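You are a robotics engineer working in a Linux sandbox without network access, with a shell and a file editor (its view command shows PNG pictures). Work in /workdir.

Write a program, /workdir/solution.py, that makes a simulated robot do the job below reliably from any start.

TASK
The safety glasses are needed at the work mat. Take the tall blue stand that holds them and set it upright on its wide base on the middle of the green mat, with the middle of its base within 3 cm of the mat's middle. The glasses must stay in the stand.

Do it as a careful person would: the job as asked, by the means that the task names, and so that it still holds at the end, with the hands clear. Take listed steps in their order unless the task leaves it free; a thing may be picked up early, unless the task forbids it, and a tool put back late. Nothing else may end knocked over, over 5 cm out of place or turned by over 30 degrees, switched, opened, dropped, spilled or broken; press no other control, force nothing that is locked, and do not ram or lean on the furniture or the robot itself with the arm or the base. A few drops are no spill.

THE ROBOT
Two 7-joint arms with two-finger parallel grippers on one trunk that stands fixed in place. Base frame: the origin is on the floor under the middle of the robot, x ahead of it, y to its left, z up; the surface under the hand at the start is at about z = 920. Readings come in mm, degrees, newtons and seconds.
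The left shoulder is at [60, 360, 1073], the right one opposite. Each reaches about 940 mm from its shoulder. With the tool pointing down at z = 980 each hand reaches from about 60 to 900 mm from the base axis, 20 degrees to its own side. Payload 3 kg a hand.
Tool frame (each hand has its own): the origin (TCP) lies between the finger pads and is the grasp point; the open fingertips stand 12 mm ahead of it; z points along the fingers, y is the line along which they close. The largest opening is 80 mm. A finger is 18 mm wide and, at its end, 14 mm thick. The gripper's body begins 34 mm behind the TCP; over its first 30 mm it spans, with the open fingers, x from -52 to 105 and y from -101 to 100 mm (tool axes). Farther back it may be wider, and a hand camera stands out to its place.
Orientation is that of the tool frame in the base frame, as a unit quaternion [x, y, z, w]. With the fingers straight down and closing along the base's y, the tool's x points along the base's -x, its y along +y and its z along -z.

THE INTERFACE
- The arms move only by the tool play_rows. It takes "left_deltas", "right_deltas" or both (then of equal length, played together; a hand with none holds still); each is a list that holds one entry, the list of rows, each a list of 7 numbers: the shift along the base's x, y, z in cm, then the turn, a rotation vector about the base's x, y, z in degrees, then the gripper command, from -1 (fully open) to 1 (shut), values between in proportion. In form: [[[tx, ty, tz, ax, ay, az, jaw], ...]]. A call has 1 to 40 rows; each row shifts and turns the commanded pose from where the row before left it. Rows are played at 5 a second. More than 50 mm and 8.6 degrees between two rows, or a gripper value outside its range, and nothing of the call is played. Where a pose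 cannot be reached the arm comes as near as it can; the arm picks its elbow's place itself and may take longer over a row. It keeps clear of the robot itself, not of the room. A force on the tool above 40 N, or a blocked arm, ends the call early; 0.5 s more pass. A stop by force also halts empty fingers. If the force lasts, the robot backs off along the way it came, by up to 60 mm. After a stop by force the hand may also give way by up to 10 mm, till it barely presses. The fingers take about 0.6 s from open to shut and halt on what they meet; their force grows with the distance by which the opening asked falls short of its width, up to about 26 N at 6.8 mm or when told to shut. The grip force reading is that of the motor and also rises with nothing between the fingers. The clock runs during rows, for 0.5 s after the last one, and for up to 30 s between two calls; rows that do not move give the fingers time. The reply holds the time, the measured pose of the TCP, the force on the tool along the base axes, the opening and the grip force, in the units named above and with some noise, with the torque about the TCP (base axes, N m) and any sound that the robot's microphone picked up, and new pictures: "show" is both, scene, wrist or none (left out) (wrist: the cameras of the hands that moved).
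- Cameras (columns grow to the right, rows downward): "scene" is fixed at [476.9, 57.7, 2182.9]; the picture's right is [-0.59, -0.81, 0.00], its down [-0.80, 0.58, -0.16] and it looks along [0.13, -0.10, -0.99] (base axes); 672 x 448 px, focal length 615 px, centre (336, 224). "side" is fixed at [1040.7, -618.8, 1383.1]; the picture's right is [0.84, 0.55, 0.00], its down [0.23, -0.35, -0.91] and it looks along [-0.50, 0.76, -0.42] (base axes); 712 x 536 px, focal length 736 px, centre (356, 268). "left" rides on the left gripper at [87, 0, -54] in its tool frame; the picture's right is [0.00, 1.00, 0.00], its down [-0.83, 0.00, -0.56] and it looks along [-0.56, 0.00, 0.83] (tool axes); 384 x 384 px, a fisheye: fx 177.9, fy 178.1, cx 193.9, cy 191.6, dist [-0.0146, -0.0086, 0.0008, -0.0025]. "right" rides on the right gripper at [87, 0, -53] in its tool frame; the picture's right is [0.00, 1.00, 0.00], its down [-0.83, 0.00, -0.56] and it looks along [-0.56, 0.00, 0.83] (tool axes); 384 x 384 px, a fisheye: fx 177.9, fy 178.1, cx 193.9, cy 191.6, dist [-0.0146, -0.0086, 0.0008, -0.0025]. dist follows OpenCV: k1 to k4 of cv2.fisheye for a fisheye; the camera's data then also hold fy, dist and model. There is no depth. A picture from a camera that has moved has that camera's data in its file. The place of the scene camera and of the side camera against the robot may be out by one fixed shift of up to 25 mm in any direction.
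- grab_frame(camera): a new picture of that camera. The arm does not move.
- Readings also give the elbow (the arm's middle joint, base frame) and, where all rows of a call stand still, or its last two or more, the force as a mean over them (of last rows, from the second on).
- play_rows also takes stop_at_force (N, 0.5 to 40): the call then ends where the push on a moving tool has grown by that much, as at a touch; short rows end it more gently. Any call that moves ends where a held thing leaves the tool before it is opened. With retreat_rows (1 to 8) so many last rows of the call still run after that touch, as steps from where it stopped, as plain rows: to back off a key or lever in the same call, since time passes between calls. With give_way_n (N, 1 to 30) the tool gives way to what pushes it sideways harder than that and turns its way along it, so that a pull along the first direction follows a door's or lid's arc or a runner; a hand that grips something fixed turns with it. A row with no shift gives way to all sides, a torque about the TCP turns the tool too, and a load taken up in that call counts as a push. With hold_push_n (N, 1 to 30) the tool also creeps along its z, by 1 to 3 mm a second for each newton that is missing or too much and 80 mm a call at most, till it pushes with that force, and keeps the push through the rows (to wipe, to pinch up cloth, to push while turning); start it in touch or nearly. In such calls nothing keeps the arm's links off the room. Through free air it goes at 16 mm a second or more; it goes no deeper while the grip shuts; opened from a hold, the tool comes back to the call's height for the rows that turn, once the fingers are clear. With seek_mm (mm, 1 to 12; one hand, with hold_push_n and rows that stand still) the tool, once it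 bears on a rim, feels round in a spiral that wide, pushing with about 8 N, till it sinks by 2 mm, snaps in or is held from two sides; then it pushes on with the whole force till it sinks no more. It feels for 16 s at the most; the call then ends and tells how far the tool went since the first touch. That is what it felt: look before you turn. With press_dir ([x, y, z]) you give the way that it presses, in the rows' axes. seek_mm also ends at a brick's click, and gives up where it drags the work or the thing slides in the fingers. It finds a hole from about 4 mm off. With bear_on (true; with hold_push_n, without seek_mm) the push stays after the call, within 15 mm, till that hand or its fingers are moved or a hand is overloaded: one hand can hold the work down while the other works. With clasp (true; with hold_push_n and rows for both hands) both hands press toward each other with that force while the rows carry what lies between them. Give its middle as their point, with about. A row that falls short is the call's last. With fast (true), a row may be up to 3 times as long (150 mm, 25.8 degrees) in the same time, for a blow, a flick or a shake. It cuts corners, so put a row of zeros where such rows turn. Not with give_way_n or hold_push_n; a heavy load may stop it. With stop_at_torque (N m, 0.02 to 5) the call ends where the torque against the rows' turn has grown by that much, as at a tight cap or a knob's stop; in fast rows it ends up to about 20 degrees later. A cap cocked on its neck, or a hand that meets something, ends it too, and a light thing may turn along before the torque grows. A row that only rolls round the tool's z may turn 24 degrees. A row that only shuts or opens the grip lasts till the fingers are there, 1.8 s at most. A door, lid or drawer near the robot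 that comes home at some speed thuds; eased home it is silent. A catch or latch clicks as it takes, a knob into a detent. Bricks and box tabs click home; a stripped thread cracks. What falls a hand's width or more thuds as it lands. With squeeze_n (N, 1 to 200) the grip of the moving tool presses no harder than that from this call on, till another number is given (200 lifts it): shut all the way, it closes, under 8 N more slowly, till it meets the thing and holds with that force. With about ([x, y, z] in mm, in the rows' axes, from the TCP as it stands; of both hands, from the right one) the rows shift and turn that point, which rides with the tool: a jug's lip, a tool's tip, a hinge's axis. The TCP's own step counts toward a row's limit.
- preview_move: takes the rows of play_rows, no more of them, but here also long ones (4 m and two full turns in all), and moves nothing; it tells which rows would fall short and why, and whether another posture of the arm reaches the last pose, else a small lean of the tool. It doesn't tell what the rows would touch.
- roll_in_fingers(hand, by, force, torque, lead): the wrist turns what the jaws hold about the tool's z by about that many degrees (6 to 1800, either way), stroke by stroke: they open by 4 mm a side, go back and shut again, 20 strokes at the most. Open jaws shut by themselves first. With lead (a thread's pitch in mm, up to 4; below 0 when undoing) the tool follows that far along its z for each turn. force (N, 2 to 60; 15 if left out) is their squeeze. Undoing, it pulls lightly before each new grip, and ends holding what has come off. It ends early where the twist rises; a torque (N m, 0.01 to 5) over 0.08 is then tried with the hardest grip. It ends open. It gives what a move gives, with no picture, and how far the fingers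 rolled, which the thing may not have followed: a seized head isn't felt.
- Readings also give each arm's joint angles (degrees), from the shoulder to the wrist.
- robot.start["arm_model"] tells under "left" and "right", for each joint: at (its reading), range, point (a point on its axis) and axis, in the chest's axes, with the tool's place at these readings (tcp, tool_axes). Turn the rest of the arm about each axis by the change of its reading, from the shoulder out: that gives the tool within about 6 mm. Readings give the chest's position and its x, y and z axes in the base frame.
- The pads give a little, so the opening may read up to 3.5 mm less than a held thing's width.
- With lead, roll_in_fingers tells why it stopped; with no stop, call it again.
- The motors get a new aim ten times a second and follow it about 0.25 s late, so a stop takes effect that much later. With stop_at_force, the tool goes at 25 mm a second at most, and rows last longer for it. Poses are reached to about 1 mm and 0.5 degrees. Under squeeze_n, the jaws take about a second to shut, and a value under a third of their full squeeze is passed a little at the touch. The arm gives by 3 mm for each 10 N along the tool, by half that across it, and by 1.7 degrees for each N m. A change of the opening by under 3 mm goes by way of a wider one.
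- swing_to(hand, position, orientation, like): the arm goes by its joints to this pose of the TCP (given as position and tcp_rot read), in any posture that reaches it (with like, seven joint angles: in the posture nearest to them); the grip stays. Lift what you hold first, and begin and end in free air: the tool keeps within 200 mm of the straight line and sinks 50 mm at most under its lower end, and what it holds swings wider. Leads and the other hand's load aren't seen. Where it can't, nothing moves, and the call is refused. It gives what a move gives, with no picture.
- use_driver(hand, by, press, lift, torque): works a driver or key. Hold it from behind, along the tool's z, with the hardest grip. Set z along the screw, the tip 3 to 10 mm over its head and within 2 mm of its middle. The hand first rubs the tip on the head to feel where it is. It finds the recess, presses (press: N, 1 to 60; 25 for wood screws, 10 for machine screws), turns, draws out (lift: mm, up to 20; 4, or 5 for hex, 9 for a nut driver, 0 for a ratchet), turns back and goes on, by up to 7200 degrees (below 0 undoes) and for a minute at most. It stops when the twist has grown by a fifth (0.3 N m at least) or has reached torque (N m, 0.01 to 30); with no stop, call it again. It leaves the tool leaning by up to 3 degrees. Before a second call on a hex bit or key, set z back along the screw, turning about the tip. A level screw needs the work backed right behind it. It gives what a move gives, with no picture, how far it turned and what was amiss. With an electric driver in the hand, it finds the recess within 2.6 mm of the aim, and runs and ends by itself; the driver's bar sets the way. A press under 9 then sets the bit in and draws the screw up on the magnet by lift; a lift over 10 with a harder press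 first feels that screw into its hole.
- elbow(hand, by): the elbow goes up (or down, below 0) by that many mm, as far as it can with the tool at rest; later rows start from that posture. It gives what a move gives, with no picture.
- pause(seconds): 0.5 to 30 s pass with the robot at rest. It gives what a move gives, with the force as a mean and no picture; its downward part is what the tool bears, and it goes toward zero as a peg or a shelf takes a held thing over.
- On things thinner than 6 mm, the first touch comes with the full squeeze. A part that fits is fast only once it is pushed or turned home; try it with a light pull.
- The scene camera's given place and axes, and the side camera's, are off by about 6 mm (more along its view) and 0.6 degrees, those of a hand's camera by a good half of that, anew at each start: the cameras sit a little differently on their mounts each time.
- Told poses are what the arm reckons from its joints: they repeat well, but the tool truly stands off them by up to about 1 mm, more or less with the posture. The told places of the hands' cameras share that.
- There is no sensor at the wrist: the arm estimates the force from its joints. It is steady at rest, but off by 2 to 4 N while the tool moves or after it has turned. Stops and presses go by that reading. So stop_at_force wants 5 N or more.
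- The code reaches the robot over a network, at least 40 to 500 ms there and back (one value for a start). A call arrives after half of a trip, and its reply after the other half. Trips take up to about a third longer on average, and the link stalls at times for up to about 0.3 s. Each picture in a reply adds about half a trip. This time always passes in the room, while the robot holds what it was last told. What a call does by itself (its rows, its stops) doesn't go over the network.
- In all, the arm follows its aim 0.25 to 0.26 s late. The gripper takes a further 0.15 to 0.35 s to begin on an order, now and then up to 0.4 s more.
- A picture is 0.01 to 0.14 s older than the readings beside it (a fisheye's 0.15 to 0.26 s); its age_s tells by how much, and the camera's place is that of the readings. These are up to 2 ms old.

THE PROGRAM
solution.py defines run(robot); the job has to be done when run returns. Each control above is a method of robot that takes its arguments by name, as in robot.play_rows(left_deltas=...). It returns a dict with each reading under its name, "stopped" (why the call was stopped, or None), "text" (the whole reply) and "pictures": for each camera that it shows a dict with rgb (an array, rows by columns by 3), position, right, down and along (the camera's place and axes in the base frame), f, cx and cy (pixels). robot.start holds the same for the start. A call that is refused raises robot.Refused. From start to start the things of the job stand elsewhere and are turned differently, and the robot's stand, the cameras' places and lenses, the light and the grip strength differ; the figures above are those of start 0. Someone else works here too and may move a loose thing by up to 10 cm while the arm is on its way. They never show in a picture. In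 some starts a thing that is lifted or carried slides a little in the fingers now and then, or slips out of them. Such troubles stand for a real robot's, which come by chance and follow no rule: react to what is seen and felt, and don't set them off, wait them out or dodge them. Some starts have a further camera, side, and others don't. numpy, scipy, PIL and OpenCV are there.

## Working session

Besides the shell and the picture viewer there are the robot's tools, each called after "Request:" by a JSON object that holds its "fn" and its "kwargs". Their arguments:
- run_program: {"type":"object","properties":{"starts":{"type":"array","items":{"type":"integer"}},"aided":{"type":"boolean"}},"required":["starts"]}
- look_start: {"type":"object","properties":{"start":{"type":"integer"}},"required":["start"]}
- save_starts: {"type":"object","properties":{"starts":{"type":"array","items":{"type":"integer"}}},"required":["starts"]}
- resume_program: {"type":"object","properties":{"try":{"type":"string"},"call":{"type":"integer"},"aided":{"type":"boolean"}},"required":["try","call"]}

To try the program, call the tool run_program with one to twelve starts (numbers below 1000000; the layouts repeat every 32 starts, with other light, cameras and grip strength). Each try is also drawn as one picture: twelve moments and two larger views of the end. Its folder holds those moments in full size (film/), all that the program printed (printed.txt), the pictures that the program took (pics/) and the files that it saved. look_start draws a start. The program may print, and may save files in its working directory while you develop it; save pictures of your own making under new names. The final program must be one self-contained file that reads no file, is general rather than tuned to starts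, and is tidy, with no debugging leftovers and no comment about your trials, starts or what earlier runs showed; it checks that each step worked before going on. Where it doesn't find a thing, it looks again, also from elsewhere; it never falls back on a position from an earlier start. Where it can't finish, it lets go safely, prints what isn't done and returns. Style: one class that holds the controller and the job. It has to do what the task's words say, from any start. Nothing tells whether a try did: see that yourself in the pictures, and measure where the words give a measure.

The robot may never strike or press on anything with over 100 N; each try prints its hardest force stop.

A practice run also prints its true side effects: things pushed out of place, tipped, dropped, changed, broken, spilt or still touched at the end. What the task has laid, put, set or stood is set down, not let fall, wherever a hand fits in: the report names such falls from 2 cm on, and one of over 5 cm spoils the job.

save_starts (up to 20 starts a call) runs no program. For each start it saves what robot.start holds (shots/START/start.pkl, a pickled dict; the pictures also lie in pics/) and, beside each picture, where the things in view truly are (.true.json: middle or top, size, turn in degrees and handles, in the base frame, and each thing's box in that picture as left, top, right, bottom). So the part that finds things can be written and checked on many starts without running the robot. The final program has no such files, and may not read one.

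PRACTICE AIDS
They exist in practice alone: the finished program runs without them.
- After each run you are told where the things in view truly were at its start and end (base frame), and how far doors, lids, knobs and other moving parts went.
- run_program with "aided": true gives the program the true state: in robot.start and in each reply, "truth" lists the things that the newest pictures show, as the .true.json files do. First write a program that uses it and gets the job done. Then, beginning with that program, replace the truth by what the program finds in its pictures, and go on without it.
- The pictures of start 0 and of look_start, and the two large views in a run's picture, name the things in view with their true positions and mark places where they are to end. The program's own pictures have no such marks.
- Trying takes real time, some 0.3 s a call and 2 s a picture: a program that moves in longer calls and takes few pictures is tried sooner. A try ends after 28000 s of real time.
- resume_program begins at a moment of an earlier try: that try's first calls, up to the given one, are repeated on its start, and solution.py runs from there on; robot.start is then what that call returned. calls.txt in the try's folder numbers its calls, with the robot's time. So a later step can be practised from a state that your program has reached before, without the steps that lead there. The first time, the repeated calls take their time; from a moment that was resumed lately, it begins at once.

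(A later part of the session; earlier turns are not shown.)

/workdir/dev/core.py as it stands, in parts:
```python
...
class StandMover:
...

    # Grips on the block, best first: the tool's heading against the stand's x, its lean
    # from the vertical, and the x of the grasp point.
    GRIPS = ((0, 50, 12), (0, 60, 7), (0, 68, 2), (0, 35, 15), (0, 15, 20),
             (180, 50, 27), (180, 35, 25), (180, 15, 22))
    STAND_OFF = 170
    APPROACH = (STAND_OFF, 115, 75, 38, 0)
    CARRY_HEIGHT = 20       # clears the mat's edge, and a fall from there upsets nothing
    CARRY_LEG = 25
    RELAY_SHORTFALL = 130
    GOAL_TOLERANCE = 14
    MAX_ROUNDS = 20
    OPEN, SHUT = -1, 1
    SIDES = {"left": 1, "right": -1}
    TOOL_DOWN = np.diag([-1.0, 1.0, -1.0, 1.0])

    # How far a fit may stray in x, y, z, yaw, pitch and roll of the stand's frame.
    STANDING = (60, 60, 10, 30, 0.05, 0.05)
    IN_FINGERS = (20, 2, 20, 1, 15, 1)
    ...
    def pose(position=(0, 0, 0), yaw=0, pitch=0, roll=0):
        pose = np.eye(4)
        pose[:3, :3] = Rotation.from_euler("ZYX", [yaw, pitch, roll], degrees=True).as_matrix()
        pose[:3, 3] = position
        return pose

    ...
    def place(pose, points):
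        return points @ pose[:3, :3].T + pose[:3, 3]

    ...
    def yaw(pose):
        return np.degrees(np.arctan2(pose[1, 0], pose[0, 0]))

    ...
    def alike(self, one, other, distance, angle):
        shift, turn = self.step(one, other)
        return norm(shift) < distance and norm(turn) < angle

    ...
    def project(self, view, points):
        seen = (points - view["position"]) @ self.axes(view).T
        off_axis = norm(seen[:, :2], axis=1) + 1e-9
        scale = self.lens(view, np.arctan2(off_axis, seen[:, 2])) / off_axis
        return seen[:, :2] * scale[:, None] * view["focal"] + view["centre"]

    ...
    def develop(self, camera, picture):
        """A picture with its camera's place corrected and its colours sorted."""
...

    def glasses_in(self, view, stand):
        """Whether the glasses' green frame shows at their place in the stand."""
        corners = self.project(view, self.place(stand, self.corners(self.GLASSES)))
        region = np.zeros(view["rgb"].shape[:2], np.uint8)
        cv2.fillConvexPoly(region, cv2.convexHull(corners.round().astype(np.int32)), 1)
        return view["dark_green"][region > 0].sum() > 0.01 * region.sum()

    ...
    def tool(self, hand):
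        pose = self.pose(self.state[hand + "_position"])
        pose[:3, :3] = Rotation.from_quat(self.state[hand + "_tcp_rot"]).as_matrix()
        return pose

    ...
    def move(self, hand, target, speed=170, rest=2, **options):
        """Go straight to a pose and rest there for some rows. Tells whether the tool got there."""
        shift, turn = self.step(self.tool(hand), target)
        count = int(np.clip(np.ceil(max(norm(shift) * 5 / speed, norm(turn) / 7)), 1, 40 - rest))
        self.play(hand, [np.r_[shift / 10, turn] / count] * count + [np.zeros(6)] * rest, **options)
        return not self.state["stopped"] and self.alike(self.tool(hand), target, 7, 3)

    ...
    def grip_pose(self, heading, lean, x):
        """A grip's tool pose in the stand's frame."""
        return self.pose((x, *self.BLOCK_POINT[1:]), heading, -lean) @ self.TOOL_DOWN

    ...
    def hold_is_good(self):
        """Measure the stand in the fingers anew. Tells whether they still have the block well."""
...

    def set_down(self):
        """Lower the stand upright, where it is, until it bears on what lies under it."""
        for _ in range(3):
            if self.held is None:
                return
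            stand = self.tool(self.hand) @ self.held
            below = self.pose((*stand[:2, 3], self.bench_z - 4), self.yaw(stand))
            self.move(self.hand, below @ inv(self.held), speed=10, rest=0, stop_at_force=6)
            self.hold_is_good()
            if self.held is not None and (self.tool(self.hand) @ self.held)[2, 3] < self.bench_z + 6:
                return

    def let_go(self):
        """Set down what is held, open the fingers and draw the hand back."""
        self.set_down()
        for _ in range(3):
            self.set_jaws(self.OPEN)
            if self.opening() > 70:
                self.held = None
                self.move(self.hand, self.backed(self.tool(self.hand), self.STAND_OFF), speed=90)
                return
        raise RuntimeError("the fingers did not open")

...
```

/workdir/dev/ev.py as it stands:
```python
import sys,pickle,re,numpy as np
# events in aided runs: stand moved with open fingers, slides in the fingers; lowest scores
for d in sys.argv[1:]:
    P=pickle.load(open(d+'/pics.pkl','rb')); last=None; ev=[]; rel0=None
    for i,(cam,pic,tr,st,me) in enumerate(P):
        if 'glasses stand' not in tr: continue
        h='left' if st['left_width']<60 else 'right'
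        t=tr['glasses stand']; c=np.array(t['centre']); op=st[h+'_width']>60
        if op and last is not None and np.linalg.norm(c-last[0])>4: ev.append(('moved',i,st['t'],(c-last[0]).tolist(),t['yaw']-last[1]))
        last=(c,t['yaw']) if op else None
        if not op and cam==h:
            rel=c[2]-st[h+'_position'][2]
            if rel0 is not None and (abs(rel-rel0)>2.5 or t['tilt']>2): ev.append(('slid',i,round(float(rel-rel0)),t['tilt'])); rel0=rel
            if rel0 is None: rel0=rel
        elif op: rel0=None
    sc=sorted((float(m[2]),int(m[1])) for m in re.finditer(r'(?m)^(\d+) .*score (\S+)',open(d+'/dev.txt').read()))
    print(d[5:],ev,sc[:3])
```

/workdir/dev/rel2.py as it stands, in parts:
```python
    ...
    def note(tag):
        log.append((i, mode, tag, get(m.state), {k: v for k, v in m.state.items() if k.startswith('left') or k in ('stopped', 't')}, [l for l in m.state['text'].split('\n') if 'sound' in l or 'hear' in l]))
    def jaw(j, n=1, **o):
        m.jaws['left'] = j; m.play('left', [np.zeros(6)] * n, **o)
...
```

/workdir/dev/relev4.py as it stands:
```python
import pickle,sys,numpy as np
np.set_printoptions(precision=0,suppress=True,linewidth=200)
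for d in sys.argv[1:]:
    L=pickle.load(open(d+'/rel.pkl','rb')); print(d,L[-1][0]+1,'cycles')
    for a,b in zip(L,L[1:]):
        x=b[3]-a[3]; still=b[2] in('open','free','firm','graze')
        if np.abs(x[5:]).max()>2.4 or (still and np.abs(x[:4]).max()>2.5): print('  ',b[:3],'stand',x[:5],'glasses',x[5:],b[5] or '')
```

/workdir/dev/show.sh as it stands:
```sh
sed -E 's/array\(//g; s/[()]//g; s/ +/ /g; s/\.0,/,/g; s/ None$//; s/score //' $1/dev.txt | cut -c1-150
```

```bash
cd /workdir && cat > dev/cyc.py <<'E'
import time
SEED, N, MODES = int(__import__('os').urandom(2).hex(), 16), 100, ['now', 'firm', 'samecall', 'hover']
def cycle(m, s, mode, rng, jaw, note):
    grip = m.grip_pose(0, 50, 12)
    m.move('left', s @ grip, 70, rest=0); jaw(1, 2); note('shut')
    m.move('left', m.pose((0, 0, 9)) @ s @ grip, 45, rest=0)
    g = m.pose((686 + rng.uniform(-12, 12), -202 + rng.uniform(-12, 12), 922), -25)
    m.move('left', m.pose((0, 0, 8)) @ g @ grip, 90, rest=0); note('up')
    at = lambda z: m.pose((0, 0, z)) @ g @ grip
    if mode == 'now': m.move('left', at(-6), 10, rest=0, stop_at_force=6)
    if mode == 'firm': m.move('left', at(-5), 10, rest=0)
    if mode == 'hover': m.move('left', at(1.2), 10, rest=0)
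    if mode == 'samecall':
        m.state = m.robot.play_rows(left_deltas=[[[0, 0, -.2, 0, 0, 0, 1]] * 7 + [[0] * 6 + [-1]] * 2], stop_at_force=6, retreat_rows=2)
        m.jaws['left'] = -1
    note('down'); jaw(-1, 2); note('open')
E
cat dev/core.py dev/rel2.py dev/cyc.py > solution.py
```

```text
(no output)
```

Request:
{"fn": "resume_program", "kwargs": {"try": "009_start26", "call": 77, "aided": true}}

```text
start 26: the program ran to its end; ended at 352 s after 183 calls; force stops 0; side effects: glasses tipped; glasses was pushed out of place; picture: runs/018_start26/film.png
truly, at the start (base frame, mm): glasses stand middle [823.0, 290.0, 1010.0], turned -90.0 degrees; silicone mat middle [686.0, -202.0, 921.0], its own corners [[535.0, 13.0, 921.0], [535.0, -412.0, 921.0], [834.0, -416.0, 921.0], [833.0, 9.0, 921.0]], 100% lying open; safety glasses middle [817.0, 278.0, 996.0], turned -90.0 degrees; safety glasses right arm middle [821.0, 269.0, 995.0], turned to 0.0 degrees (shut 0.0, open 90.0); safety glasses left arm middle [827.0, 269.0, 997.0], turned to 0.0 degrees (shut 0.0, open 90.0)
truly, at the end (base frame, mm): glasses stand middle [686.0, -197.0, 1012.0], turned -115.0 degrees; silicone mat middle [686.0, -202.0, 921.0], its own corners [[535.0, 13.0, 921.0], [536.0, -412.0, 921.0], [834.0, -416.0, 921.0], [833.0, 9.0, 921.0]], 100% lying open; safety glasses left arm middle [617.0, -190.0, 965.0], turned to -0.0 degrees (shut 0.0, open 90.0); safety glasses right arm middle [620.0, -191.0, 960.0], turned to -0.0 degrees (shut 0.0, open 90.0); safety glasses middle [624.0, -183.0, 956.0], turned -115.0 degrees
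truly, parts that move: safety glasses right arm turns from 0 (shut) to 90 (open) degrees: 0 at the start, 0 to 0 on the way, -0 at the end; safety glasses left arm turns from 0 (shut) to 90 (open) degrees: 0 at the start, 0 to 0 on the way, -0 at the end
```

Request:
{"fn": "resume_program", "kwargs": {"try": "009_start26", "call": 77, "aided": true}}

```text
start 26: the program ran to its end; ended at 972 s after 603 calls; force stops 0; side effects: none; picture: runs/019_start26/film.png
truly, at the start (base frame, mm): glasses stand middle [823.0, 290.0, 1010.0], turned -90.0 degrees; silicone mat middle [686.0, -202.0, 921.0], its own corners [[535.0, 13.0, 921.0], [535.0, -412.0, 921.0], [834.0, -416.0, 921.0], [833.0, 9.0, 921.0]], 100% lying open; safety glasses middle [817.0, 278.0, 996.0], turned -90.0 degrees; safety glasses right arm middle [821.0, 269.0, 995.0], turned to 0.0 degrees (shut 0.0, open 90.0); safety glasses left arm middle [827.0, 269.0, 997.0], turned to 0.0 degrees (shut 0.0, open 90.0)
truly, at the end (base frame, mm): glasses stand middle [687.0, -214.0, 1012.0], turned -115.0 degrees; silicone mat middle [686.0, -202.0, 921.0], its own corners [[535.0, 13.0, 921.0], [537.0, -410.0, 921.0], [832.0, -414.0, 921.0], [833.0, 9.0, 921.0]], 100% lying open; safety glasses middle [677.0, -224.0, 998.0], turned -112.0 degrees; safety glasses right arm middle [678.0, -234.0, 997.0], turned to 0.0 degrees (shut 0.0, open 90.0); safety glasses left arm middle [683.0, -236.0, 998.0], turned to 0.0 degrees (shut 0.0, open 90.0)
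truly, parts that move: safety glasses right arm turns from 0 (shut) to 90 (open) degrees: 0 at the start, 0 to 0 on the way, 0 at the end; safety glasses left arm turns from 0 (shut) to 90 (open) degrees: 0 at the start, 0 to 0 on the way, 0 at the end
```

Request:
{"fn": "resume_program", "kwargs": {"try": "009_start26", "call": 77, "aided": true}}

```text
start 26: the program ran to its end; ended at 975 s after 603 calls; force stops 0; side effects: none; picture: runs/020_start26/film.png
truly, at the start (base frame, mm): glasses stand middle [823.0, 290.0, 1010.0], turned -90.0 degrees; silicone mat middle [686.0, -202.0, 921.0], its own corners [[535.0, 13.0, 921.0], [535.0, -412.0, 921.0], [834.0, -416.0, 921.0], [833.0, 9.0, 921.0]], 100% lying open; safety glasses middle [817.0, 278.0, 996.0], turned -90.0 degrees; safety glasses right arm middle [821.0, 269.0, 995.0], turned to 0.0 degrees (shut 0.0, open 90.0); safety glasses left arm middle [827.0, 269.0, 997.0], turned to 0.0 degrees (shut 0.0, open 90.0)
truly, at the end (base frame, mm): glasses stand middle [686.0, -200.0, 1012.0], turned -115.0 degrees; silicone mat middle [686.0, -199.0, 921.0], its own corners [[535.0, 13.0, 921.0], [540.0, -404.0, 921.0], [830.0, -412.0, 921.0], [833.0, 9.0, 921.0]], 100% lying open; safety glasses middle [674.0, -209.0, 998.0], turned -115.0 degrees; safety glasses right arm middle [674.0, -219.0, 997.0], turned to 0.0 degrees (shut 0.0, open 90.0); safety glasses left arm middle [680.0, -221.0, 998.0], turned to 0.0 degrees (shut 0.0, open 90.0)
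truly, parts that move: safety glasses right arm turns from 0 (shut) to 90 (open) degrees: 0 at the start, 0 to 0 on the way, 0 at the end; safety glasses left arm turns from 0 (shut) to 90 (open) degrees: 0 at the start, 0 to 0 on the way, 0 at the end
```

Request:
{"fn": "resume_program", "kwargs": {"try": "009_start26", "call": 77, "aided": true}}

```text
start 26: the program ran to its end; ended at 967 s after 603 calls; force stops 0; side effects: none; picture: runs/021_start26/film.png
truly, at the start (base frame, mm): glasses stand middle [823.0, 290.0, 1010.0], turned -90.0 degrees; silicone mat middle [686.0, -202.0, 921.0], its own corners [[535.0, 13.0, 921.0], [535.0, -412.0, 921.0], [834.0, -416.0, 921.0], [833.0, 9.0, 921.0]], 100% lying open; safety glasses middle [817.0, 278.0, 996.0], turned -90.0 degrees; safety glasses right arm middle [821.0, 269.0, 995.0], turned to 0.0 degrees (shut 0.0, open 90.0); safety glasses left arm middle [827.0, 269.0, 997.0], turned to 0.0 degrees (shut 0.0, open 90.0)
truly, at the end (base frame, mm): glasses stand middle [699.0, -204.0, 1012.0], turned -115.0 degrees; silicone mat middle [686.0, -201.0, 921.0], its own corners [[535.0, 13.0, 921.0], [538.0, -409.0, 921.0], [832.0, -414.0, 921.0], [833.0, 9.0, 921.0]], 100% lying open; safety glasses middle [693.0, -216.0, 998.0], turned -129.0 degrees; safety glasses right arm middle [690.0, -225.0, 997.0], turned to 0.0 degrees (shut 0.0, open 90.0); safety glasses left arm middle [695.0, -229.0, 998.0], turned to 0.0 degrees (shut 0.0, open 90.0)
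truly, parts that move: safety glasses right arm turns from 0 (shut) to 90 (open) degrees: 0 at the start, 0 to 0 on the way, 0 at the end; safety glasses left arm turns from 0 (shut) to 90 (open) degrees: 0 at the start, 0 to 0 on the way, 0 at the end
```

```bash
cd /workdir && cp dev/final_v2.py solution.py && python3 dev/relev4.py runs/01[89]_start26 runs/02[01]_start26; python3 - <<'E'
import pickle,numpy as np,glob
np.set_printoptions(precision=1,suppress=True,linewidth=200)
L=[e for d in ('018','019','020','021') for e in pickle.load(open(f'runs/{d}_start26/rel.pkl','rb'))]
for k in range(4):
    M=[e for e in L if e[2]=='down' and e[1]==k]; print(k,len(M),np.percentile([e[4]['left_force'][2] for e in M],[0,50,100]),np.percentile([e[4]['left_position'][2] for e in M],[0,50,100]),np.bincount([int(e[3][4]) for e in M]))
E
```

```text
runs/018_start26 30 cycles
   (4, 0, 'shut') stand [-1.  0.  0.  0.  0.] glasses [ 0. -0.  0.  3.  0.] 
   (29, 1, 'down') stand [ 0.  1. -8.  0.  0.] glasses [-28.  -1. -18.  -2.  55.] 
   (29, 1, 'open') stand [0. 0. 0. 0. 0.] glasses [-28.   1. -24.   0.  54.] 
runs/019_start26 100 cycles
   (27, 3, 'shut') stand [1. 2. 0. 0. 1.] glasses [ 1.  4.  0. -3.  1.] 
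   (32, 0, 'down') stand [ 0.  0. -8.  0.  0.] glasses [-1. -0.  0.  5.  1.] 
   (37, 1, 'shut') stand [0. 0. 0. 0. 0.] glasses [ 0. -3.  0. -1.  0.] 
   (78, 2, 'shut') stand [0. 1. 0. 0. 1.] glasses [2. 6. 0. 5. 1.] 
runs/020_start26 100 cycles
   (29, 1, 'down') stand [ 0.  1. -8.  0.  0.] glasses [-1.  4.  0.  4.  0.] 
   (52, 0, 'down') stand [ 0.  0. -8.  0. -1.] glasses [ 0.  2.  0. -3. -1.] 
runs/021_start26 100 cycles
   (11, 3, 'shut') stand [0. 0. 0. 0. 0.] glasses [  3.  -2.   0. -12.   0.] 
   (41, 1, 'open') stand [ -1. -12.   0.   9.   0.] glasses [-3.  3.  1.  3.  0.] 
   (96, 0, 'shut') stand [-1. -1.  0.  1.  1.] glasses [ 5.  1.  0. -9.  1.] 
0 83 [-3.6 -1.5  1.5] [1087.5 1089.3 1090. ] [74  9]
1 83 [2.9 5.3 8.3] [1088. 1089. 1090.] [75  8]
2 82 [-1.4  0.1  1.3] [1082.2 1083.2 1085.8] [82]
3 82 [-4.3 -2.6 -0.6] [1089.  1090.2 1091.4] [59 23]
```

```bash
cd /workdir && sed "s/100, \['now', 'firm', 'samecall', 'hover'\]/210, ['now', 'samecall', 'hover']/" dev/cyc.py > dev/cyc2.py && cat dev/core.py dev/rel2.py dev/cyc2.py > solution.py; grep -n '^SEED' solution.py
```

```text
623:SEED, N, MODES = int(__import__('os').urandom(2).hex(), 16), 210, ['now', 'samecall', 'hover']
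```

Request:
{"fn": "resume_program", "kwargs": {"try": "009_start26", "call": 77, "aided": true}}

```text
start 26: the program ran to its end; ended at 542 s after 315 calls; force stops 0; side effects: glasses tipped; glasses was pushed out of place; picture: runs/022_start26/film.png
truly, at the start (base frame, mm): glasses stand middle [823.0, 290.0, 1010.0], turned -90.0 degrees; silicone mat middle [686.0, -202.0, 921.0], its own corners [[535.0, 13.0, 921.0], [535.0, -412.0, 921.0], [834.0, -416.0, 921.0], [833.0, 9.0, 921.0]], 100% lying open; safety glasses middle [817.0, 278.0, 996.0], turned -90.0 degrees; safety glasses right arm middle [821.0, 269.0, 995.0], turned to 0.0 degrees (shut 0.0, open 90.0); safety glasses left arm middle [827.0, 269.0, 997.0], turned to 0.0 degrees (shut 0.0, open 90.0)
truly, at the end (base frame, mm): glasses stand middle [690.0, -205.0, 1012.0], turned -115.0 degrees; silicone mat middle [686.0, -202.0, 921.0], its own corners [[535.0, 12.0, 921.0], [537.0, -410.0, 921.0], [833.0, -415.0, 921.0], [832.0, 9.0, 921.0]], 100% lying open; safety glasses left arm middle [611.0, -190.0, 963.0], turned to -0.0 degrees (shut 0.0, open 90.0); safety glasses right arm middle [614.0, -191.0, 957.0], turned to -0.0 degrees (shut 0.0, open 90.0); safety glasses middle [619.0, -183.0, 953.0], turned -116.0 degrees
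truly, parts that move: safety glasses right arm turns from 0 (shut) to 90 (open) degrees: 0 at the start, 0 to 0 on the way, -0 at the end; safety glasses left arm turns from 0 (shut) to 90 (open) degrees: 0 at the start, 0 to 0 on the way, -0 at the end
```

Request:
{"fn": "resume_program", "kwargs": {"try": "009_start26", "call": 77, "aided": true}}

```text
start 26: the program ran to its end; ended at 1926 s after 1263 calls; force stops 0; side effects: none; picture: runs/023_start26/film.png
truly, at the start (base frame, mm): glasses stand middle [823.0, 290.0, 1010.0], turned -90.0 degrees; silicone mat middle [686.0, -202.0, 921.0], its own corners [[535.0, 13.0, 921.0], [535.0, -412.0, 921.0], [834.0, -416.0, 921.0], [833.0, 9.0, 921.0]], 100% lying open; safety glasses middle [817.0, 278.0, 996.0], turned -90.0 degrees; safety glasses right arm middle [821.0, 269.0, 995.0], turned to 0.0 degrees (shut 0.0, open 90.0); safety glasses left arm middle [827.0, 269.0, 997.0], turned to 0.0 degrees (shut 0.0, open 90.0)
truly, at the end (base frame, mm): glasses stand middle [677.0, -197.0, 1012.0], turned -115.0 degrees; silicone mat middle [686.0, -199.0, 921.0], its own corners [[536.0, 12.0, 921.0], [541.0, -404.0, 921.0], [829.0, -411.0, 921.0], [831.0, 7.0, 921.0]], 99% lying open; safety glasses middle [663.0, -224.0, 1000.0], turned -135.0 degrees; safety glasses right arm middle [660.0, -233.0, 996.0], turned to 0.4 degrees (shut 0.0, open 90.0); safety glasses left arm middle [664.0, -237.0, 998.0], turned to -0.0 degrees (shut 0.0, open 90.0)
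truly, parts that move: safety glasses right arm turns from 0 (shut) to 90 (open) degrees: 0 at the start, 0 to 0.4 on the way, 0.4 at the end; safety glasses left arm turns from 0 (shut) to 90 (open) degrees: 0 at the start, 0 to 0.2 on the way, -0 at the end
```

Request:
{"fn": "resume_program", "kwargs": {"try": "009_start26", "call": 77, "aided": true}}

```text
start 26: the program ran to its end; ended at 830 s after 513 calls; force stops 0; side effects: glasses tipped; glasses was pushed out of place; picture: runs/024_start26/film.png
truly, at the start (base frame, mm): glasses stand middle [823.0, 290.0, 1010.0], turned -90.0 degrees; silicone mat middle [686.0, -202.0, 921.0], its own corners [[535.0, 13.0, 921.0], [535.0, -412.0, 921.0], [834.0, -416.0, 921.0], [833.0, 9.0, 921.0]], 100% lying open; safety glasses middle [817.0, 278.0, 996.0], turned -90.0 degrees; safety glasses right arm middle [821.0, 269.0, 995.0], turned to 0.0 degrees (shut 0.0, open 90.0); safety glasses left arm middle [827.0, 269.0, 997.0], turned to 0.0 degrees (shut 0.0, open 90.0)
truly, at the end (base frame, mm): glasses stand middle [674.0, -199.0, 1012.0], turned -115.0 degrees; silicone mat middle [686.0, -200.0, 921.0], its own corners [[535.0, 13.0, 921.0], [538.0, -406.0, 921.0], [831.0, -412.0, 921.0], [833.0, 9.0, 921.0]], 100% lying open; safety glasses left arm middle [604.0, -188.0, 964.0], turned to -0.0 degrees (shut 0.0, open 90.0); safety glasses right arm middle [607.0, -190.0, 959.0], turned to -0.0 degrees (shut 0.0, open 90.0); safety glasses middle [611.0, -182.0, 955.0], turned -116.0 degrees
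truly, parts that move: safety glasses right arm turns from 0 (shut) to 90 (open) degrees: 0 at the start, 0 to 0 on the way, -0 at the end; safety glasses left arm turns from 0 (shut) to 90 (open) degrees: 0 at the start, 0 to 0 on the way, -0 at the end
```

Request:
{"fn": "resume_program", "kwargs": {"try": "009_start26", "call": 77, "aided": true}}

```text
start 26: the program ran to its end; ended at 1158 s after 741 calls; force stops 0; side effects: glasses tipped; glasses was pushed out of place; picture: runs/025_start26/film.png
truly, at the start (base frame, mm): glasses stand middle [823.0, 290.0, 1010.0], turned -90.0 degrees; silicone mat middle [686.0, -202.0, 921.0], its own corners [[535.0, 13.0, 921.0], [535.0, -412.0, 921.0], [834.0, -416.0, 921.0], [833.0, 9.0, 921.0]], 100% lying open; safety glasses middle [817.0, 278.0, 996.0], turned -90.0 degrees; safety glasses right arm middle [821.0, 269.0, 995.0], turned to 0.0 degrees (shut 0.0, open 90.0); safety glasses left arm middle [827.0, 269.0, 997.0], turned to 0.0 degrees (shut 0.0, open 90.0)
truly, at the end (base frame, mm): glasses stand middle [691.0, -204.0, 1012.0], turned -115.0 degrees; silicone mat middle [686.0, -201.0, 921.0], its own corners [[535.0, 13.0, 921.0], [538.0, -408.0, 921.0], [831.0, -414.0, 921.0], [832.0, 8.0, 921.0]], 100% lying open; safety glasses left arm middle [614.0, -187.0, 963.0], turned to -0.0 degrees (shut 0.0, open 90.0); safety glasses right arm middle [617.0, -188.0, 958.0], turned to -0.0 degrees (shut 0.0, open 90.0); safety glasses middle [622.0, -181.0, 954.0], turned -119.0 degrees
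truly, parts that move: safety glasses right arm turns from 0 (shut) to 90 (open) degrees: 0 at the start, 0 to 0 on the way, -0 at the end; safety glasses left arm turns from 0 (shut) to 90 (open) degrees: 0 at the start, 0 to 0.1 on the way, -0 at the end
```

```bash
cd /workdir && cp dev/final_v2.py solution.py && python3 dev/relev4.py runs/02[2-5]_start26
```

```text
runs/022_start26 52 cycles
   (0, 0, 'down') stand [ 1. -1. -8.  1. -1.] glasses [-3. -1.  0. -1. -1.] 
   (34, 1, 'down') stand [ 3.  2. -8. -3.  0.] glasses [ 2. -1.  0. -5.  0.] 
   (49, 1, 'down') stand [ 1.  0. -9.  0. -1.] glasses [ 1.  3.  1. -4.  6.] 
   (51, 0, 'shut') stand [ 0. -1.  0.  0.  0.] glasses [-59.  -1. -44.  11. 101.] 
   (51, 0, 'up') stand [ 2. -5.  9.  2.  1.] glasses [-8.  4. -5. -4.  4.] 
   (51, 0, 'down') stand [ 0.  2. -9. -1. -1.] glasses [-2. -1.  4.  3. -5.] 
runs/023_start26 210 cycles
   (45, 0, 'shut') stand [1. 1. 1. 0. 0.] glasses [3. 3. 0. 0. 0.] 
   (68, 2, 'open') stand [ 0. -1. -3.  0.  0.] glasses [ 0.  0.  0. -1.  0.] 
   (69, 0, 'shut') stand [-1. -1.  0.  0.  1.] glasses [ 0. -1.  0.  7.  1.] 
   (193, 1, 'down') stand [-1.  0. -7.  0.  0.] glasses [-0.  3.  0.  1.  0.] 
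   (205, 1, 'shut') stand [-3.  1.  2.  0.  2.] glasses [ -3. -19.   3. -22.  17.] 
   (208, 1, 'shut') stand [0. 0. 0. 0. 0.] glasses [ 3.  1.  0.  0. -2.] 
runs/024_start26 85 cycles
   (27, 0, 'shut') stand [-1.  1.  0.  0.  0.] glasses [  7.   2.   0. -16.   0.] 
   (31, 1, 'down') stand [ 0.  0. -8.  1.  0.] glasses [ 3.  3. -1. 13.  0.] 
   (84, 0, 'down') stand [ 0.  0. -7.  0.  0.] glasses [-30.   0.  -1.   0.  26.] 
   (84, 0, 'open') stand [0. 0. 0. 0. 0.] glasses [-38.   0. -42.  -1.  82.] 
runs/025_start26 123 cycles
   (117, 0, 'down') stand [ 1. -1. -8.  0.  0.] glasses [-12.   4.   1.   3.   7.] 
   (122, 2, 'shut') stand [0. 0. 0. 0. 0.] glasses [-45.  -0. -43.  -1.  99.] 
   (122, 2, 'up') stand [  4. -11.   8.   0.   0.] glasses [-11.   4.  -5.  -3.   2.] 
   (122, 2, 'down') stand [ 0.  0. -8.  0.  0.] glasses [ 0.  0.  3.  0. -4.] 
```

```bash
cd /workdir && sed "s/100, \['now', 'firm', 'samecall', 'hover'\]/160, [2.0, 3.5]/; s/if mode == 'hover': m.move('left', at(1.2), 10, rest=0)/m.move('left', at(mode), 10, rest=0, stop_at_force=6)/" dev/cyc.py > dev/cyc3.py && cat dev/core.py dev/rel2.py dev/cyc3.py > solution.py; sed -i 's/np.abs(x\[:4\]).max()>2.5/np.abs(x[[0,1,3]]).max()>2.5/' dev/relev4.py; grep -n 'at(mode)' solution.py
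```

```text
633:    m.move('left', at(mode), 10, rest=0, stop_at_force=6)
```

Request:
{"fn": "resume_program", "kwargs": {"try": "009_start26", "call": 77, "aided": true}}

```text
start 26: the program ran to its end; ended at 1363 s after 963 calls; force stops 0; side effects: none; picture: runs/026_start26/film.png
truly, at the start (base frame, mm): glasses stand middle [823.0, 290.0, 1010.0], turned -90.0 degrees; silicone mat middle [686.0, -202.0, 921.0], its own corners [[535.0, 13.0, 921.0], [535.0, -412.0, 921.0], [834.0, -416.0, 921.0], [833.0, 9.0, 921.0]], 100% lying open; safety glasses middle [817.0, 278.0, 996.0], turned -90.0 degrees; safety glasses right arm middle [821.0, 269.0, 995.0], turned to 0.0 degrees (shut 0.0, open 90.0); safety glasses left arm middle [827.0, 269.0, 997.0], turned to 0.0 degrees (shut 0.0, open 90.0)
truly, at the end (base frame, mm): glasses stand middle [692.0, -209.0, 1012.0], turned -115.0 degrees; silicone mat middle [686.0, -200.0, 921.0], its own corners [[535.0, 13.0, 921.0], [539.0, -406.0, 921.0], [830.0, -413.0, 921.0], [833.0, 9.0, 921.0]], 100% lying open; safety glasses middle [680.0, -220.0, 998.0], turned -118.0 degrees; safety glasses right arm middle [679.0, -230.0, 997.0], turned to 0.0 degrees (shut 0.0, open 90.0); safety glasses left arm middle [684.0, -232.0, 998.0], turned to 0.0 degrees (shut 0.0, open 90.0)
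truly, parts that move: safety glasses right arm turns from 0 (shut) to 90 (open) degrees: 0 at the start, 0 to 0 on the way, 0 at the end; safety glasses left arm turns from 0 (shut) to 90 (open) degrees: 0 at the start, 0 to 0 on the way, 0 at the end
```

Request:
{"fn": "resume_program", "kwargs": {"try": "009_start26", "call": 77, "aided": true}}

```text
start 26: the program ran to its end; ended at 1367 s after 963 calls; force stops 0; side effects: none; picture: runs/027_start26/film.png
truly, at the start (base frame, mm): glasses stand middle [823.0, 290.0, 1010.0], turned -90.0 degrees; silicone mat middle [686.0, -202.0, 921.0], its own corners [[535.0, 13.0, 921.0], [535.0, -412.0, 921.0], [834.0, -416.0, 921.0], [833.0, 9.0, 921.0]], 100% lying open; safety glasses middle [817.0, 278.0, 996.0], turned -90.0 degrees; safety glasses right arm middle [821.0, 269.0, 995.0], turned to 0.0 degrees (shut 0.0, open 90.0); safety glasses left arm middle [827.0, 269.0, 997.0], turned to 0.0 degrees (shut 0.0, open 90.0)
truly, at the end (base frame, mm): glasses stand middle [695.0, -204.0, 1012.0], turned -115.0 degrees; silicone mat middle [686.0, -199.0, 921.0], its own corners [[535.0, 13.0, 921.0], [541.0, -403.0, 921.0], [829.0, -410.0, 921.0], [833.0, 9.0, 921.0]], 100% lying open; safety glasses middle [688.0, -217.0, 998.0], turned -118.0 degrees; safety glasses right arm middle [687.0, -227.0, 997.0], turned to 0.0 degrees (shut 0.0, open 90.0); safety glasses left arm middle [693.0, -229.0, 998.0], turned to 0.0 degrees (shut 0.0, open 90.0)
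truly, parts that move: safety glasses right arm turns from 0 (shut) to 90 (open) degrees: 0 at the start, 0 to 0 on the way, 0 at the end; safety glasses left arm turns from 0 (shut) to 90 (open) degrees: 0 at the start, 0 to 0 on the way, 0 at the end
```

```bash
cd /workdir && cp dev/final_v2.py solution.py && python3 dev/relev4.py runs/02[67]_start26
```

```text
runs/026_start26 160 cycles
   (18, 0, 'open') stand [ 3.  0. -2.  0.  0.] glasses [-2. -1.  0.  0.  0.] 
   (103, 1, 'open') stand [ 3.  0. -3.  0.  0.] glasses [-1. -0.  0.  0.  0.] 
   (129, 1, 'open') stand [ 0. -3. -3.  0.  0.] glasses [0. 0. 0. 0. 0.] 
runs/027_start26 160 cycles
   (89, 1, 'shut') stand [-1.  1.  2.  0.  0.] glasses [5. 0. 0. 1. 0.] 
   (115, 1, 'open') stand [ 3. -1. -4.  0.  0.] glasses [-0.  1.  0.  0.  0.] 
   (134, 0, 'open') stand [ 3. -1. -3.  0.  0.] glasses [-1. -0.  0.  0.  0.] 
```

```bash
cd /workdir && python3 - <<'E'
s=open('dev/core.py').read()
old=s[s.index("    def set_down(self):"):s.index("    def let_go(self):")]
new='''    def set_down(self):
        """Lower the stand upright, where it is, until it is seen to be down at the mat's level."""
        lowest = self.bench_z + self.MAT_THICKNESS + self.RELEASE_GAP
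        for _ in range(3):
            if self.held is None:
                return
            stand = self.tool(self.hand) @ self.held
            below = self.pose((*stand[:2, 3], min(stand[2, 3], lowest)), self.yaw(stand))
            if self.alike(stand, below, 2, 2.5):
                return
            self.move(self.hand, below @ inv(self.held), speed=10, rest=0, stop_at_force=6)
            self.hold_is_good()

'''
s=s.replace(old,new)
s=s.replace('''    CARRY_LEG = 25
''','''    CARRY_LEG = 25
    RELEASE_GAP = 1.5       # a stand that is pressed into the mat can jolt the glasses out
''')
old=s[s.index("    def glasses_in(self"):s.index("        region = np.zeros(")]
new='''    def glasses_in(self, view, stand):
        """Whether the upper half of the glasses' green frame shows at its place in the stand."""
        upper = self.corners(self.GLASSES)
        upper[:, 2] = np.maximum(upper[:, 2], upper[:, 2].mean())
        corners = self.project(view, self.place(stand, upper))
'''
s=s.replace(old,new)
open('dev/core.py','w').write(s)
E
cat > dev/t12.py <<'E'
import sys,glob,pickle,json,re; sys.path.insert(0,'dev')
from core import *
np.set_printoptions(precision=3,suppress=True,linewidth=200)
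class Rb: pass
rb=Rb(); rb.start=pickle.load(open('shots/0/start.pkl','rb')); m=StandMover(rb)
def share(view,stand):
    upper = m.corners(m.GLASSES); upper[:, 2] = np.maximum(upper[:, 2], upper[:, 2].mean())
    c = m.project(view, m.place(stand, upper)); region = np.zeros(view["rgb"].shape[:2], np.uint8)
    cv2.fillConvexPoly(region, cv2.convexHull(c.round().astype(np.int32)), 1)
    return view["dark_green"][region > 0].mean()
R=[]
for d in sorted(glob.glob('runs/00[5-8]_*')):
    P=pickle.load(open(d+'/pics.pkl','rb')); r=[]
    for cam in('left','right'):
        _,p,tr,st,me=[x for x in P if x[0]==cam][-1]; t=P[-1][2]['glasses stand']; m.mount_error=me
        r.append(share(m.develop(cam,p),m.pose(np.array(t['centre'])-[0,0,90],t['yaw']+90)))
    R.append(r)
R=np.array(R); print('with glasses',np.sort(R[:,0])[:6],np.sort(R[:,1])[:6],np.sort(R.max(1))[:4])
m.mount_error={}
L=pickle.load(open('runs/014_start26/rel.pkl','rb'))
F=sorted(glob.glob('runs/014_start26/pics/*_right.json'),key=lambda f:int(re.findall(r'(\d+)_right',f)[0]))[-300:]
out=[]
for i in (53,54,55,58,64,70,100,149):
    f=F[2*i+1]; p={k:(np.array(v) if isinstance(v,list) else v) for k,v in json.load(open(f)).items()}; p['rgb']=cv2.imread(f[:-4]+'png')[...,::-1]
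    b=L[i]['b']; out.append((i,round(float(share(m.develop('right',p),m.pose(b[:3]-[0,0,90],b[3]+90))),3)))
print(out)
E
python3 dev/t12.py; cat dev/core.py dev/wrap.py > solution.py
```

```text
with glasses [0.012 0.05  0.051 0.152 0.167 0.17 ] [0.049 0.059 0.066 0.068 0.07  0.07 ] [0.104 0.113 0.152 0.167]
[(53, 0.03), (54, 0.023), (55, 0.0), (58, 0.0), (64, 0.0), (70, 0.0), (100, 0.0), (149, 0.0)]
```

Request:
{"fn": "run_program", "kwargs": {"starts": [21,22,26,27,36], "aided": true}}

```text
start 21: the program ran to its end; ended at 63 s after 74 calls; force stops 0; side effects: none; picture: runs/028_start21/film.png
truly, at the start (base frame, mm): glasses stand middle [709.0, 148.0, 1010.0], turned -90.0 degrees; silicone mat middle [636.0, -252.0, 921.0], its own corners [[485.0, -37.0, 921.0], [485.0, -462.0, 921.0], [784.0, -466.0, 921.0], [783.0, -41.0, 921.0]], 100% lying open; safety glasses middle [703.0, 136.0, 996.0], turned -90.0 degrees; safety glasses left arm middle [713.0, 127.0, 997.0], turned to 0.0 degrees (shut 0.0, open 90.0); safety glasses right arm middle [707.0, 127.0, 995.0], turned to 0.0 degrees (shut 0.0, open 90.0)
truly, at the end (base frame, mm): glasses stand middle [635.0, -252.0, 1012.0], turned -115.0 degrees; silicone mat middle [636.0, -252.0, 921.0], its own corners [[485.0, -37.0, 921.0], [485.0, -462.0, 921.0], [784.0, -466.0, 921.0], [783.0, -41.0, 921.0]], 100% lying open; safety glasses middle [625.0, -260.0, 998.0], turned -115.0 degrees; safety glasses right arm middle [625.0, -270.0, 997.0], turned to 0.0 degrees (shut 0.0, open 90.0); safety glasses left arm middle [630.0, -273.0, 998.0], turned to 0.0 degrees (shut 0.0, open 90.0)
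truly, parts that move: safety glasses left arm turns from 0 (shut) to 90 (open) degrees: 0 at the start, 0 to 0 on the way, 0 at the end; safety glasses right arm turns from 0 (shut) to 90 (open) degrees: 0 at the start, 0 to 0 on the way, 0 at the end
The stand is upright on the mat, 2 mm from its middle as measured.
Done: the glasses are in it and the hands are clear.

start 22: the program ran to its end; ended at 68 s after 80 calls; force stops 0; side effects: none; picture: runs/028_start22/film.png
truly, at the start (base frame, mm): glasses stand middle [773.0, 209.0, 1010.0], turned -90.0 degrees; silicone mat middle [636.0, -252.0, 921.0], its own corners [[485.0, -37.0, 921.0], [485.0, -462.0, 921.0], [784.0, -466.0, 921.0], [783.0, -41.0, 921.0]], 100% lying open; safety glasses middle [767.0, 197.0, 996.0], turned -90.0 degrees; safety glasses right arm middle [771.0, 188.0, 995.0], turned to 0.0 degrees (shut 0.0, open 90.0); safety glasses left arm middle [777.0, 188.0, 997.0], turned to 0.0 degrees (shut 0.0, open 90.0)
truly, at the end (base frame, mm): glasses stand middle [637.0, -248.0, 1012.0], turned -115.0 degrees; silicone mat middle [636.0, -252.0, 921.0], its own corners [[485.0, -37.0, 921.0], [485.0, -462.0, 921.0], [784.0, -466.0, 921.0], [783.0, -41.0, 921.0]], 100% lying open; safety glasses middle [627.0, -256.0, 998.0], turned -115.0 degrees; safety glasses right arm middle [627.0, -266.0, 997.0], turned to 0.0 degrees (shut 0.0, open 90.0); safety glasses left arm middle [632.0, -268.0, 998.0], turned to 0.0 degrees (shut 0.0, open 90.0)
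truly, parts that move: safety glasses right arm turns from 0 (shut) to 90 (open) degrees: 0 at the start, 0 to 0 on the way, 0 at the end; safety glasses left arm turns from 0 (shut) to 90 (open) degrees: 0 at the start, 0 to 0 on the way, 0 at the end; filament printer stop button slides from 0 (shut) to 2 (open) mm: -0 at the start, -0 to -0 on the way, -0 at the end
The stand is upright on the mat, 2 mm from its middle as measured.
Done: the glasses are in it and the hands are clear.

start 26: the program ran to its end; ended at 83 s after 82 calls; force stops 0; side effects: none; picture: runs/028_start26/film.png
truly, at the start (base frame, mm): glasses stand middle [823.0, 290.0, 1010.0], turned -90.0 degrees; silicone mat middle [686.0, -202.0, 921.0], its own corners [[535.0, 13.0, 921.0], [535.0, -412.0, 921.0], [834.0, -416.0, 921.0], [833.0, 9.0, 921.0]], 100% lying open; safety glasses middle [817.0, 278.0, 996.0], turned -90.0 degrees; safety glasses right arm middle [821.0, 269.0, 995.0], turned to 0.0 degrees (shut 0.0, open 90.0); safety glasses left arm middle [827.0, 269.0, 997.0], turned to 0.0 degrees (shut 0.0, open 90.0)
truly, at the end (base frame, mm): glasses stand middle [694.0, -202.0, 1012.0], turned -115.0 degrees; silicone mat middle [686.0, -203.0, 921.0], its own corners [[535.0, 13.0, 921.0], [535.0, -412.0, 921.0], [834.0, -416.0, 921.0], [833.0, 9.0, 921.0]], 100% lying open; safety glasses middle [684.0, -210.0, 998.0], turned -115.0 degrees; safety glasses right arm middle [683.0, -220.0, 997.0], turned to 0.0 degrees (shut 0.0, open 90.0); safety glasses left arm middle [689.0, -222.0, 998.0], turned to 0.0 degrees (shut 0.0, open 90.0)
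truly, parts that move: safety glasses right arm turns from 0 (shut) to 90 (open) degrees: 0 at the start, 0 to 0 on the way, 0 at the end; safety glasses left arm turns from 0 (shut) to 90 (open) degrees: 0 at the start, 0 to 0 on the way, 0 at the end; filament printer stop button slides from 0 (shut) to 2 (open) mm: -0 at the start, -0 to -0 on the way, -0 at the end; filament printer purge button slides from 0 (shut) to 2 (open) mm: -0 at the start, -0 to -0 on the way, -0 at the end
The stand is upright on the mat, 4 mm from its middle as measured.
Done: the glasses are in it and the hands are clear.

start 27: the program ran to its end; ended at 67 s after 78 calls; force stops 0; side effects: none; picture: runs/028_start27/film.png
truly, at the start (base frame, mm): glasses stand middle [939.0, 248.0, 1010.0], turned -90.0 degrees; silicone mat middle [686.0, -152.0, 921.0], its own corners [[535.0, 63.0, 921.0], [535.0, -362.0, 921.0], [834.0, -366.0, 921.0], [833.0, 59.0, 921.0]], 100% lying open; filament printer stop button middle [737.0, 734.0, 975.0], slid to -0.0 (shut 0.0, open 2.0)
truly, at the end (base frame, mm): glasses stand middle [687.0, -145.0, 1012.0], turned -117.0 degrees; silicone mat middle [686.0, -152.0, 921.0], its own corners [[535.0, 63.0, 921.0], [535.0, -362.0, 921.0], [834.0, -366.0, 921.0], [833.0, 59.0, 921.0]], 100% lying open; safety glasses middle [676.0, -153.0, 998.0], turned -117.0 degrees; safety glasses right arm middle [676.0, -163.0, 997.0], turned to 0.0 degrees (shut 0.0, open 90.0); safety glasses left arm middle [681.0, -166.0, 998.0], turned to 0.0 degrees (shut 0.0, open 90.0)
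truly, parts that move: filament printer stop button slides from 0 (shut) to 2 (open) mm: -0 at the start, -0 to -0 on the way, -0 at the end; safety glasses right arm turns from 0 (shut) to 90 (open) degrees: 0 at the start, 0 to 0 on the way, 0 at the end; safety glasses left arm turns from 0 (shut) to 90 (open) degrees: 0 at the start, 0 to 0 on the way, 0 at the end
The stand is upright on the mat, 2 mm from its middle as measured.
Done: the glasses are in it and the hands are clear.

start 36: the program ran to its end; ended at 78 s after 74 calls; force stops 0; side effects: none; picture: runs/028_start36/film.png
truly, at the start (base frame, mm): glasses stand middle [763.0, 148.0, 1010.0], turned -90.0 degrees; silicone mat middle [686.0, -252.0, 921.0], its own corners [[535.0, -37.0, 921.0], [535.0, -462.0, 921.0], [834.0, -466.0, 921.0], [833.0, -41.0, 921.0]], 100% lying open; safety glasses middle [757.0, 136.0, 996.0], turned -90.0 degrees; safety glasses right arm middle [761.0, 127.0, 995.0], turned to 0.0 degrees (shut 0.0, open 90.0); safety glasses left arm middle [767.0, 127.0, 997.0], turned to 0.0 degrees (shut 0.0, open 90.0)
truly, at the end (base frame, mm): glasses stand middle [688.0, -254.0, 1012.0], turned -115.0 degrees; silicone mat middle [686.0, -252.0, 921.0], its own corners [[535.0, -37.0, 921.0], [535.0, -462.0, 921.0], [834.0, -466.0, 921.0], [833.0, -41.0, 921.0]], 100% lying open; safety glasses middle [678.0, -262.0, 998.0], turned -115.0 degrees; safety glasses right arm middle [678.0, -272.0, 997.0], turned to 0.0 degrees (shut 0.0, open 90.0); safety glasses left arm middle [683.0, -274.0, 998.0], turned to 0.0 degrees (shut 0.0, open 90.0)
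truly, parts that move: safety glasses right arm turns from 0 (shut) to 90 (open) degrees: 0 at the start, 0 to 0 on the way, 0 at the end; safety glasses left arm turns from 0 (shut) to 90 (open) degrees: 0 at the start, 0 to 0 on the way, 0 at the end
The stand is upright on the mat, 1 mm from its middle as measured.
Done: the glasses are in it and the hands are clear.
```

```bash
cd /workdir && for d in runs/028_*; do sh dev/show.sh $d | grep ' best ' | tail -2 | head -1; done; cat dev/core.py dev/wrap.py dev/stage.py > solution.py; echo "SCEN={(709,148):dict(drop=40),(773,209):dict(drop=-100)}" >> solution.py
```

```text
36 best t 56.2 0.79 [ 633.4, -252.4, 1013.3], [-25.8, -0.3, 0.3] [635, -252, 1014.0], -25, 0 37.9
39 best t 60.6 0.82 [ 635.3, -247.5, 1013.1], [-25.2, -0.1, 0.2] [636, -247, 1013.0], -25, 0 38.0
40 best t 75.4 0.81 [ 695.4, -199.6, 1015.1], [-24.8, 0.1, -0.4] [693, -201, 1014.0], -25, 0 37.8
38 best t 59.9 0.85 [ 685.8, -142.8, 1014.4], [-26.6, 0.2, -0.2] [686, -144, 1013.0], -26, 0 37.7
36 best t 70.0 0.79 [ 686.2, -252.7, 1014.9], [-25.2, -0.3, 0. ] [687, -253, 1015.0], -25, 0 38.0
```

Request:
{"fn": "run_program", "kwargs": {"starts": [21,22], "aided": true}}

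```text
start 21: the program ran to its end; ended at 87 s after 97 calls; force stops 0; side effects: none; picture: runs/029_start21/film.png
truly, at the start (base frame, mm): glasses stand middle [709.0, 148.0, 1010.0], turned -90.0 degrees; silicone mat middle [636.0, -252.0, 921.0], its own corners [[485.0, -37.0, 921.0], [485.0, -462.0, 921.0], [784.0, -466.0, 921.0], [783.0, -41.0, 921.0]], 100% lying open; safety glasses middle [703.0, 136.0, 996.0], turned -90.0 degrees; safety glasses left arm middle [713.0, 127.0, 997.0], turned to 0.0 degrees (shut 0.0, open 90.0); safety glasses right arm middle [707.0, 127.0, 995.0], turned to 0.0 degrees (shut 0.0, open 90.0)
truly, at the end (base frame, mm): glasses stand middle [636.0, -252.0, 1012.0], turned -116.0 degrees; silicone mat middle [636.0, -252.0, 921.0], its own corners [[485.0, -37.0, 921.0], [485.0, -462.0, 921.0], [784.0, -466.0, 921.0], [783.0, -41.0, 921.0]], 100% lying open; safety glasses middle [632.0, -263.0, 998.0], turned -126.0 degrees; safety glasses right arm middle [630.0, -273.0, 997.0], turned to 0.1 degrees (shut 0.0, open 90.0); safety glasses left arm middle [635.0, -276.0, 998.0], turned to 0.2 degrees (shut 0.0, open 90.0)
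truly, parts that move: safety glasses left arm turns from 0 (shut) to 90 (open) degrees: 0 at the start, 0 to 0.2 on the way, 0.2 at the end; safety glasses right arm turns from 0 (shut) to 90 (open) degrees: 0 at the start, 0 to 0.1 on the way, 0.1 at the end
staged: {'drop': 40}
The stand slipped or was held up; setting it down to grip it anew.
The stand is upright on the mat, 3 mm from its middle as measured.
Done: the glasses are in it and the hands are clear.

start 22: the program ran to its end; ended at 191 s after 205 calls; force stops 0; side effects: none; picture: runs/029_start22/film.png
truly, at the start (base frame, mm): glasses stand middle [773.0, 209.0, 1010.0], turned -90.0 degrees; silicone mat middle [636.0, -252.0, 921.0], its own corners [[485.0, -37.0, 921.0], [485.0, -462.0, 921.0], [784.0, -466.0, 921.0], [783.0, -41.0, 921.0]], 100% lying open; safety glasses middle [767.0, 197.0, 996.0], turned -90.0 degrees; safety glasses right arm middle [771.0, 188.0, 995.0], turned to 0.0 degrees (shut 0.0, open 90.0); safety glasses left arm middle [777.0, 188.0, 997.0], turned to 0.0 degrees (shut 0.0, open 90.0)
truly, at the end (base frame, mm): glasses stand middle [636.0, -251.0, 1012.0], turned -115.0 degrees; silicone mat middle [636.0, -252.0, 921.0], its own corners [[485.0, -37.0, 921.0], [485.0, -462.0, 921.0], [784.0, -466.0, 921.0], [783.0, -41.0, 921.0]], 100% lying open; safety glasses middle [623.0, -260.0, 998.0], turned -115.0 degrees; safety glasses right arm middle [623.0, -270.0, 997.0], turned to 0.0 degrees (shut 0.0, open 90.0); safety glasses left arm middle [629.0, -272.0, 998.0], turned to 0.0 degrees (shut 0.0, open 90.0)
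truly, parts that move: safety glasses right arm turns from 0 (shut) to 90 (open) degrees: 0 at the start, 0 to 0 on the way, 0 at the end; safety glasses left arm turns from 0 (shut) to 90 (open) degrees: 0 at the start, 0 to 0 on the way, 0 at the end; filament printer stop button slides from 0 (shut) to 2 (open) mm: -0 at the start, -0 to -0 on the way, -0 at the end
staged: {'drop': -100}
The stand slipped or was held up; setting it down to grip it anew.
The stand slipped or was held up; setting it down to grip it anew.
The stand slipped or was held up; setting it down to grip it anew.
The stand slipped or was held up; setting it down to grip it anew.
The stand slipped or was held up; setting it down to grip it anew.
The stand slipped or was held up; setting it down to grip it anew.
The stand is upright on the mat, 2 mm from its middle as measured.
Done: the glasses are in it and the hands are clear.
```

```bash
cd /workdir && python3 dev/ev.py runs/029_*; cp dev/core.py solution.py && cp dev/core.py dev/final_v3.py && python3 -m py_compile solution.py && grep -nE 'truth|open\(|pickle|imwrite|debug|TODO' solution.py; awk 'length>101' solution.py; md5sum solution.py; diff dev/final_v2.py solution.py
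```

```text
029_start21 [('slid', 22, -20, 1)] [(0.66, 22), (0.75, 35), (0.76, 14)]
029_start22 [('slid', 17, -21, 0), ('slid', 40, -18, 0), ('slid', 52, -20, 2), ('slid', 62, -21, 0), ('slid', 71, -18, 0), ('slid', 80, -18, 0)] [(0.77, 17), (0.79, 39), (0.79, 47)]
bcb0bc1c85a718042c9aa4b9b4870e3f  solution.py
44a45
>     RELEASE_GAP = 1.5       # a stand that is pressed into the mat can jolt the glasses out
275,276c276,279
<         """Whether the glasses' green frame shows at their place in the stand."""
<         corners = self.project(view, self.place(stand, self.corners(self.GLASSES)))
---
>         """Whether the upper half of the glasses' green frame shows at its place in the stand."""
>         upper = self.corners(self.GLASSES)
>         upper[:, 2] = np.maximum(upper[:, 2], upper[:, 2].mean())
>         corners = self.project(view, self.place(stand, upper))
524c527,528
<         """Lower the stand upright, where it is, until it bears on what lies under it."""
---
>         """Lower the stand upright, where it is, until it is seen to be down at the mat's level."""
>         lowest = self.bench_z + self.MAT_THICKNESS + self.RELEASE_GAP
529c533,535
<             below = self.pose((*stand[:2, 3], self.bench_z - 4), self.yaw(stand))
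---
>             below = self.pose((*stand[:2, 3], min(stand[2, 3], lowest)), self.yaw(stand))
>             if self.alike(stand, below, 2, 2.5):
>                 return
532,533d537
<             if self.held is not None and (self.tool(self.hand) @ self.held)[2, 3] < self.bench_z + 6:
<                 return
```

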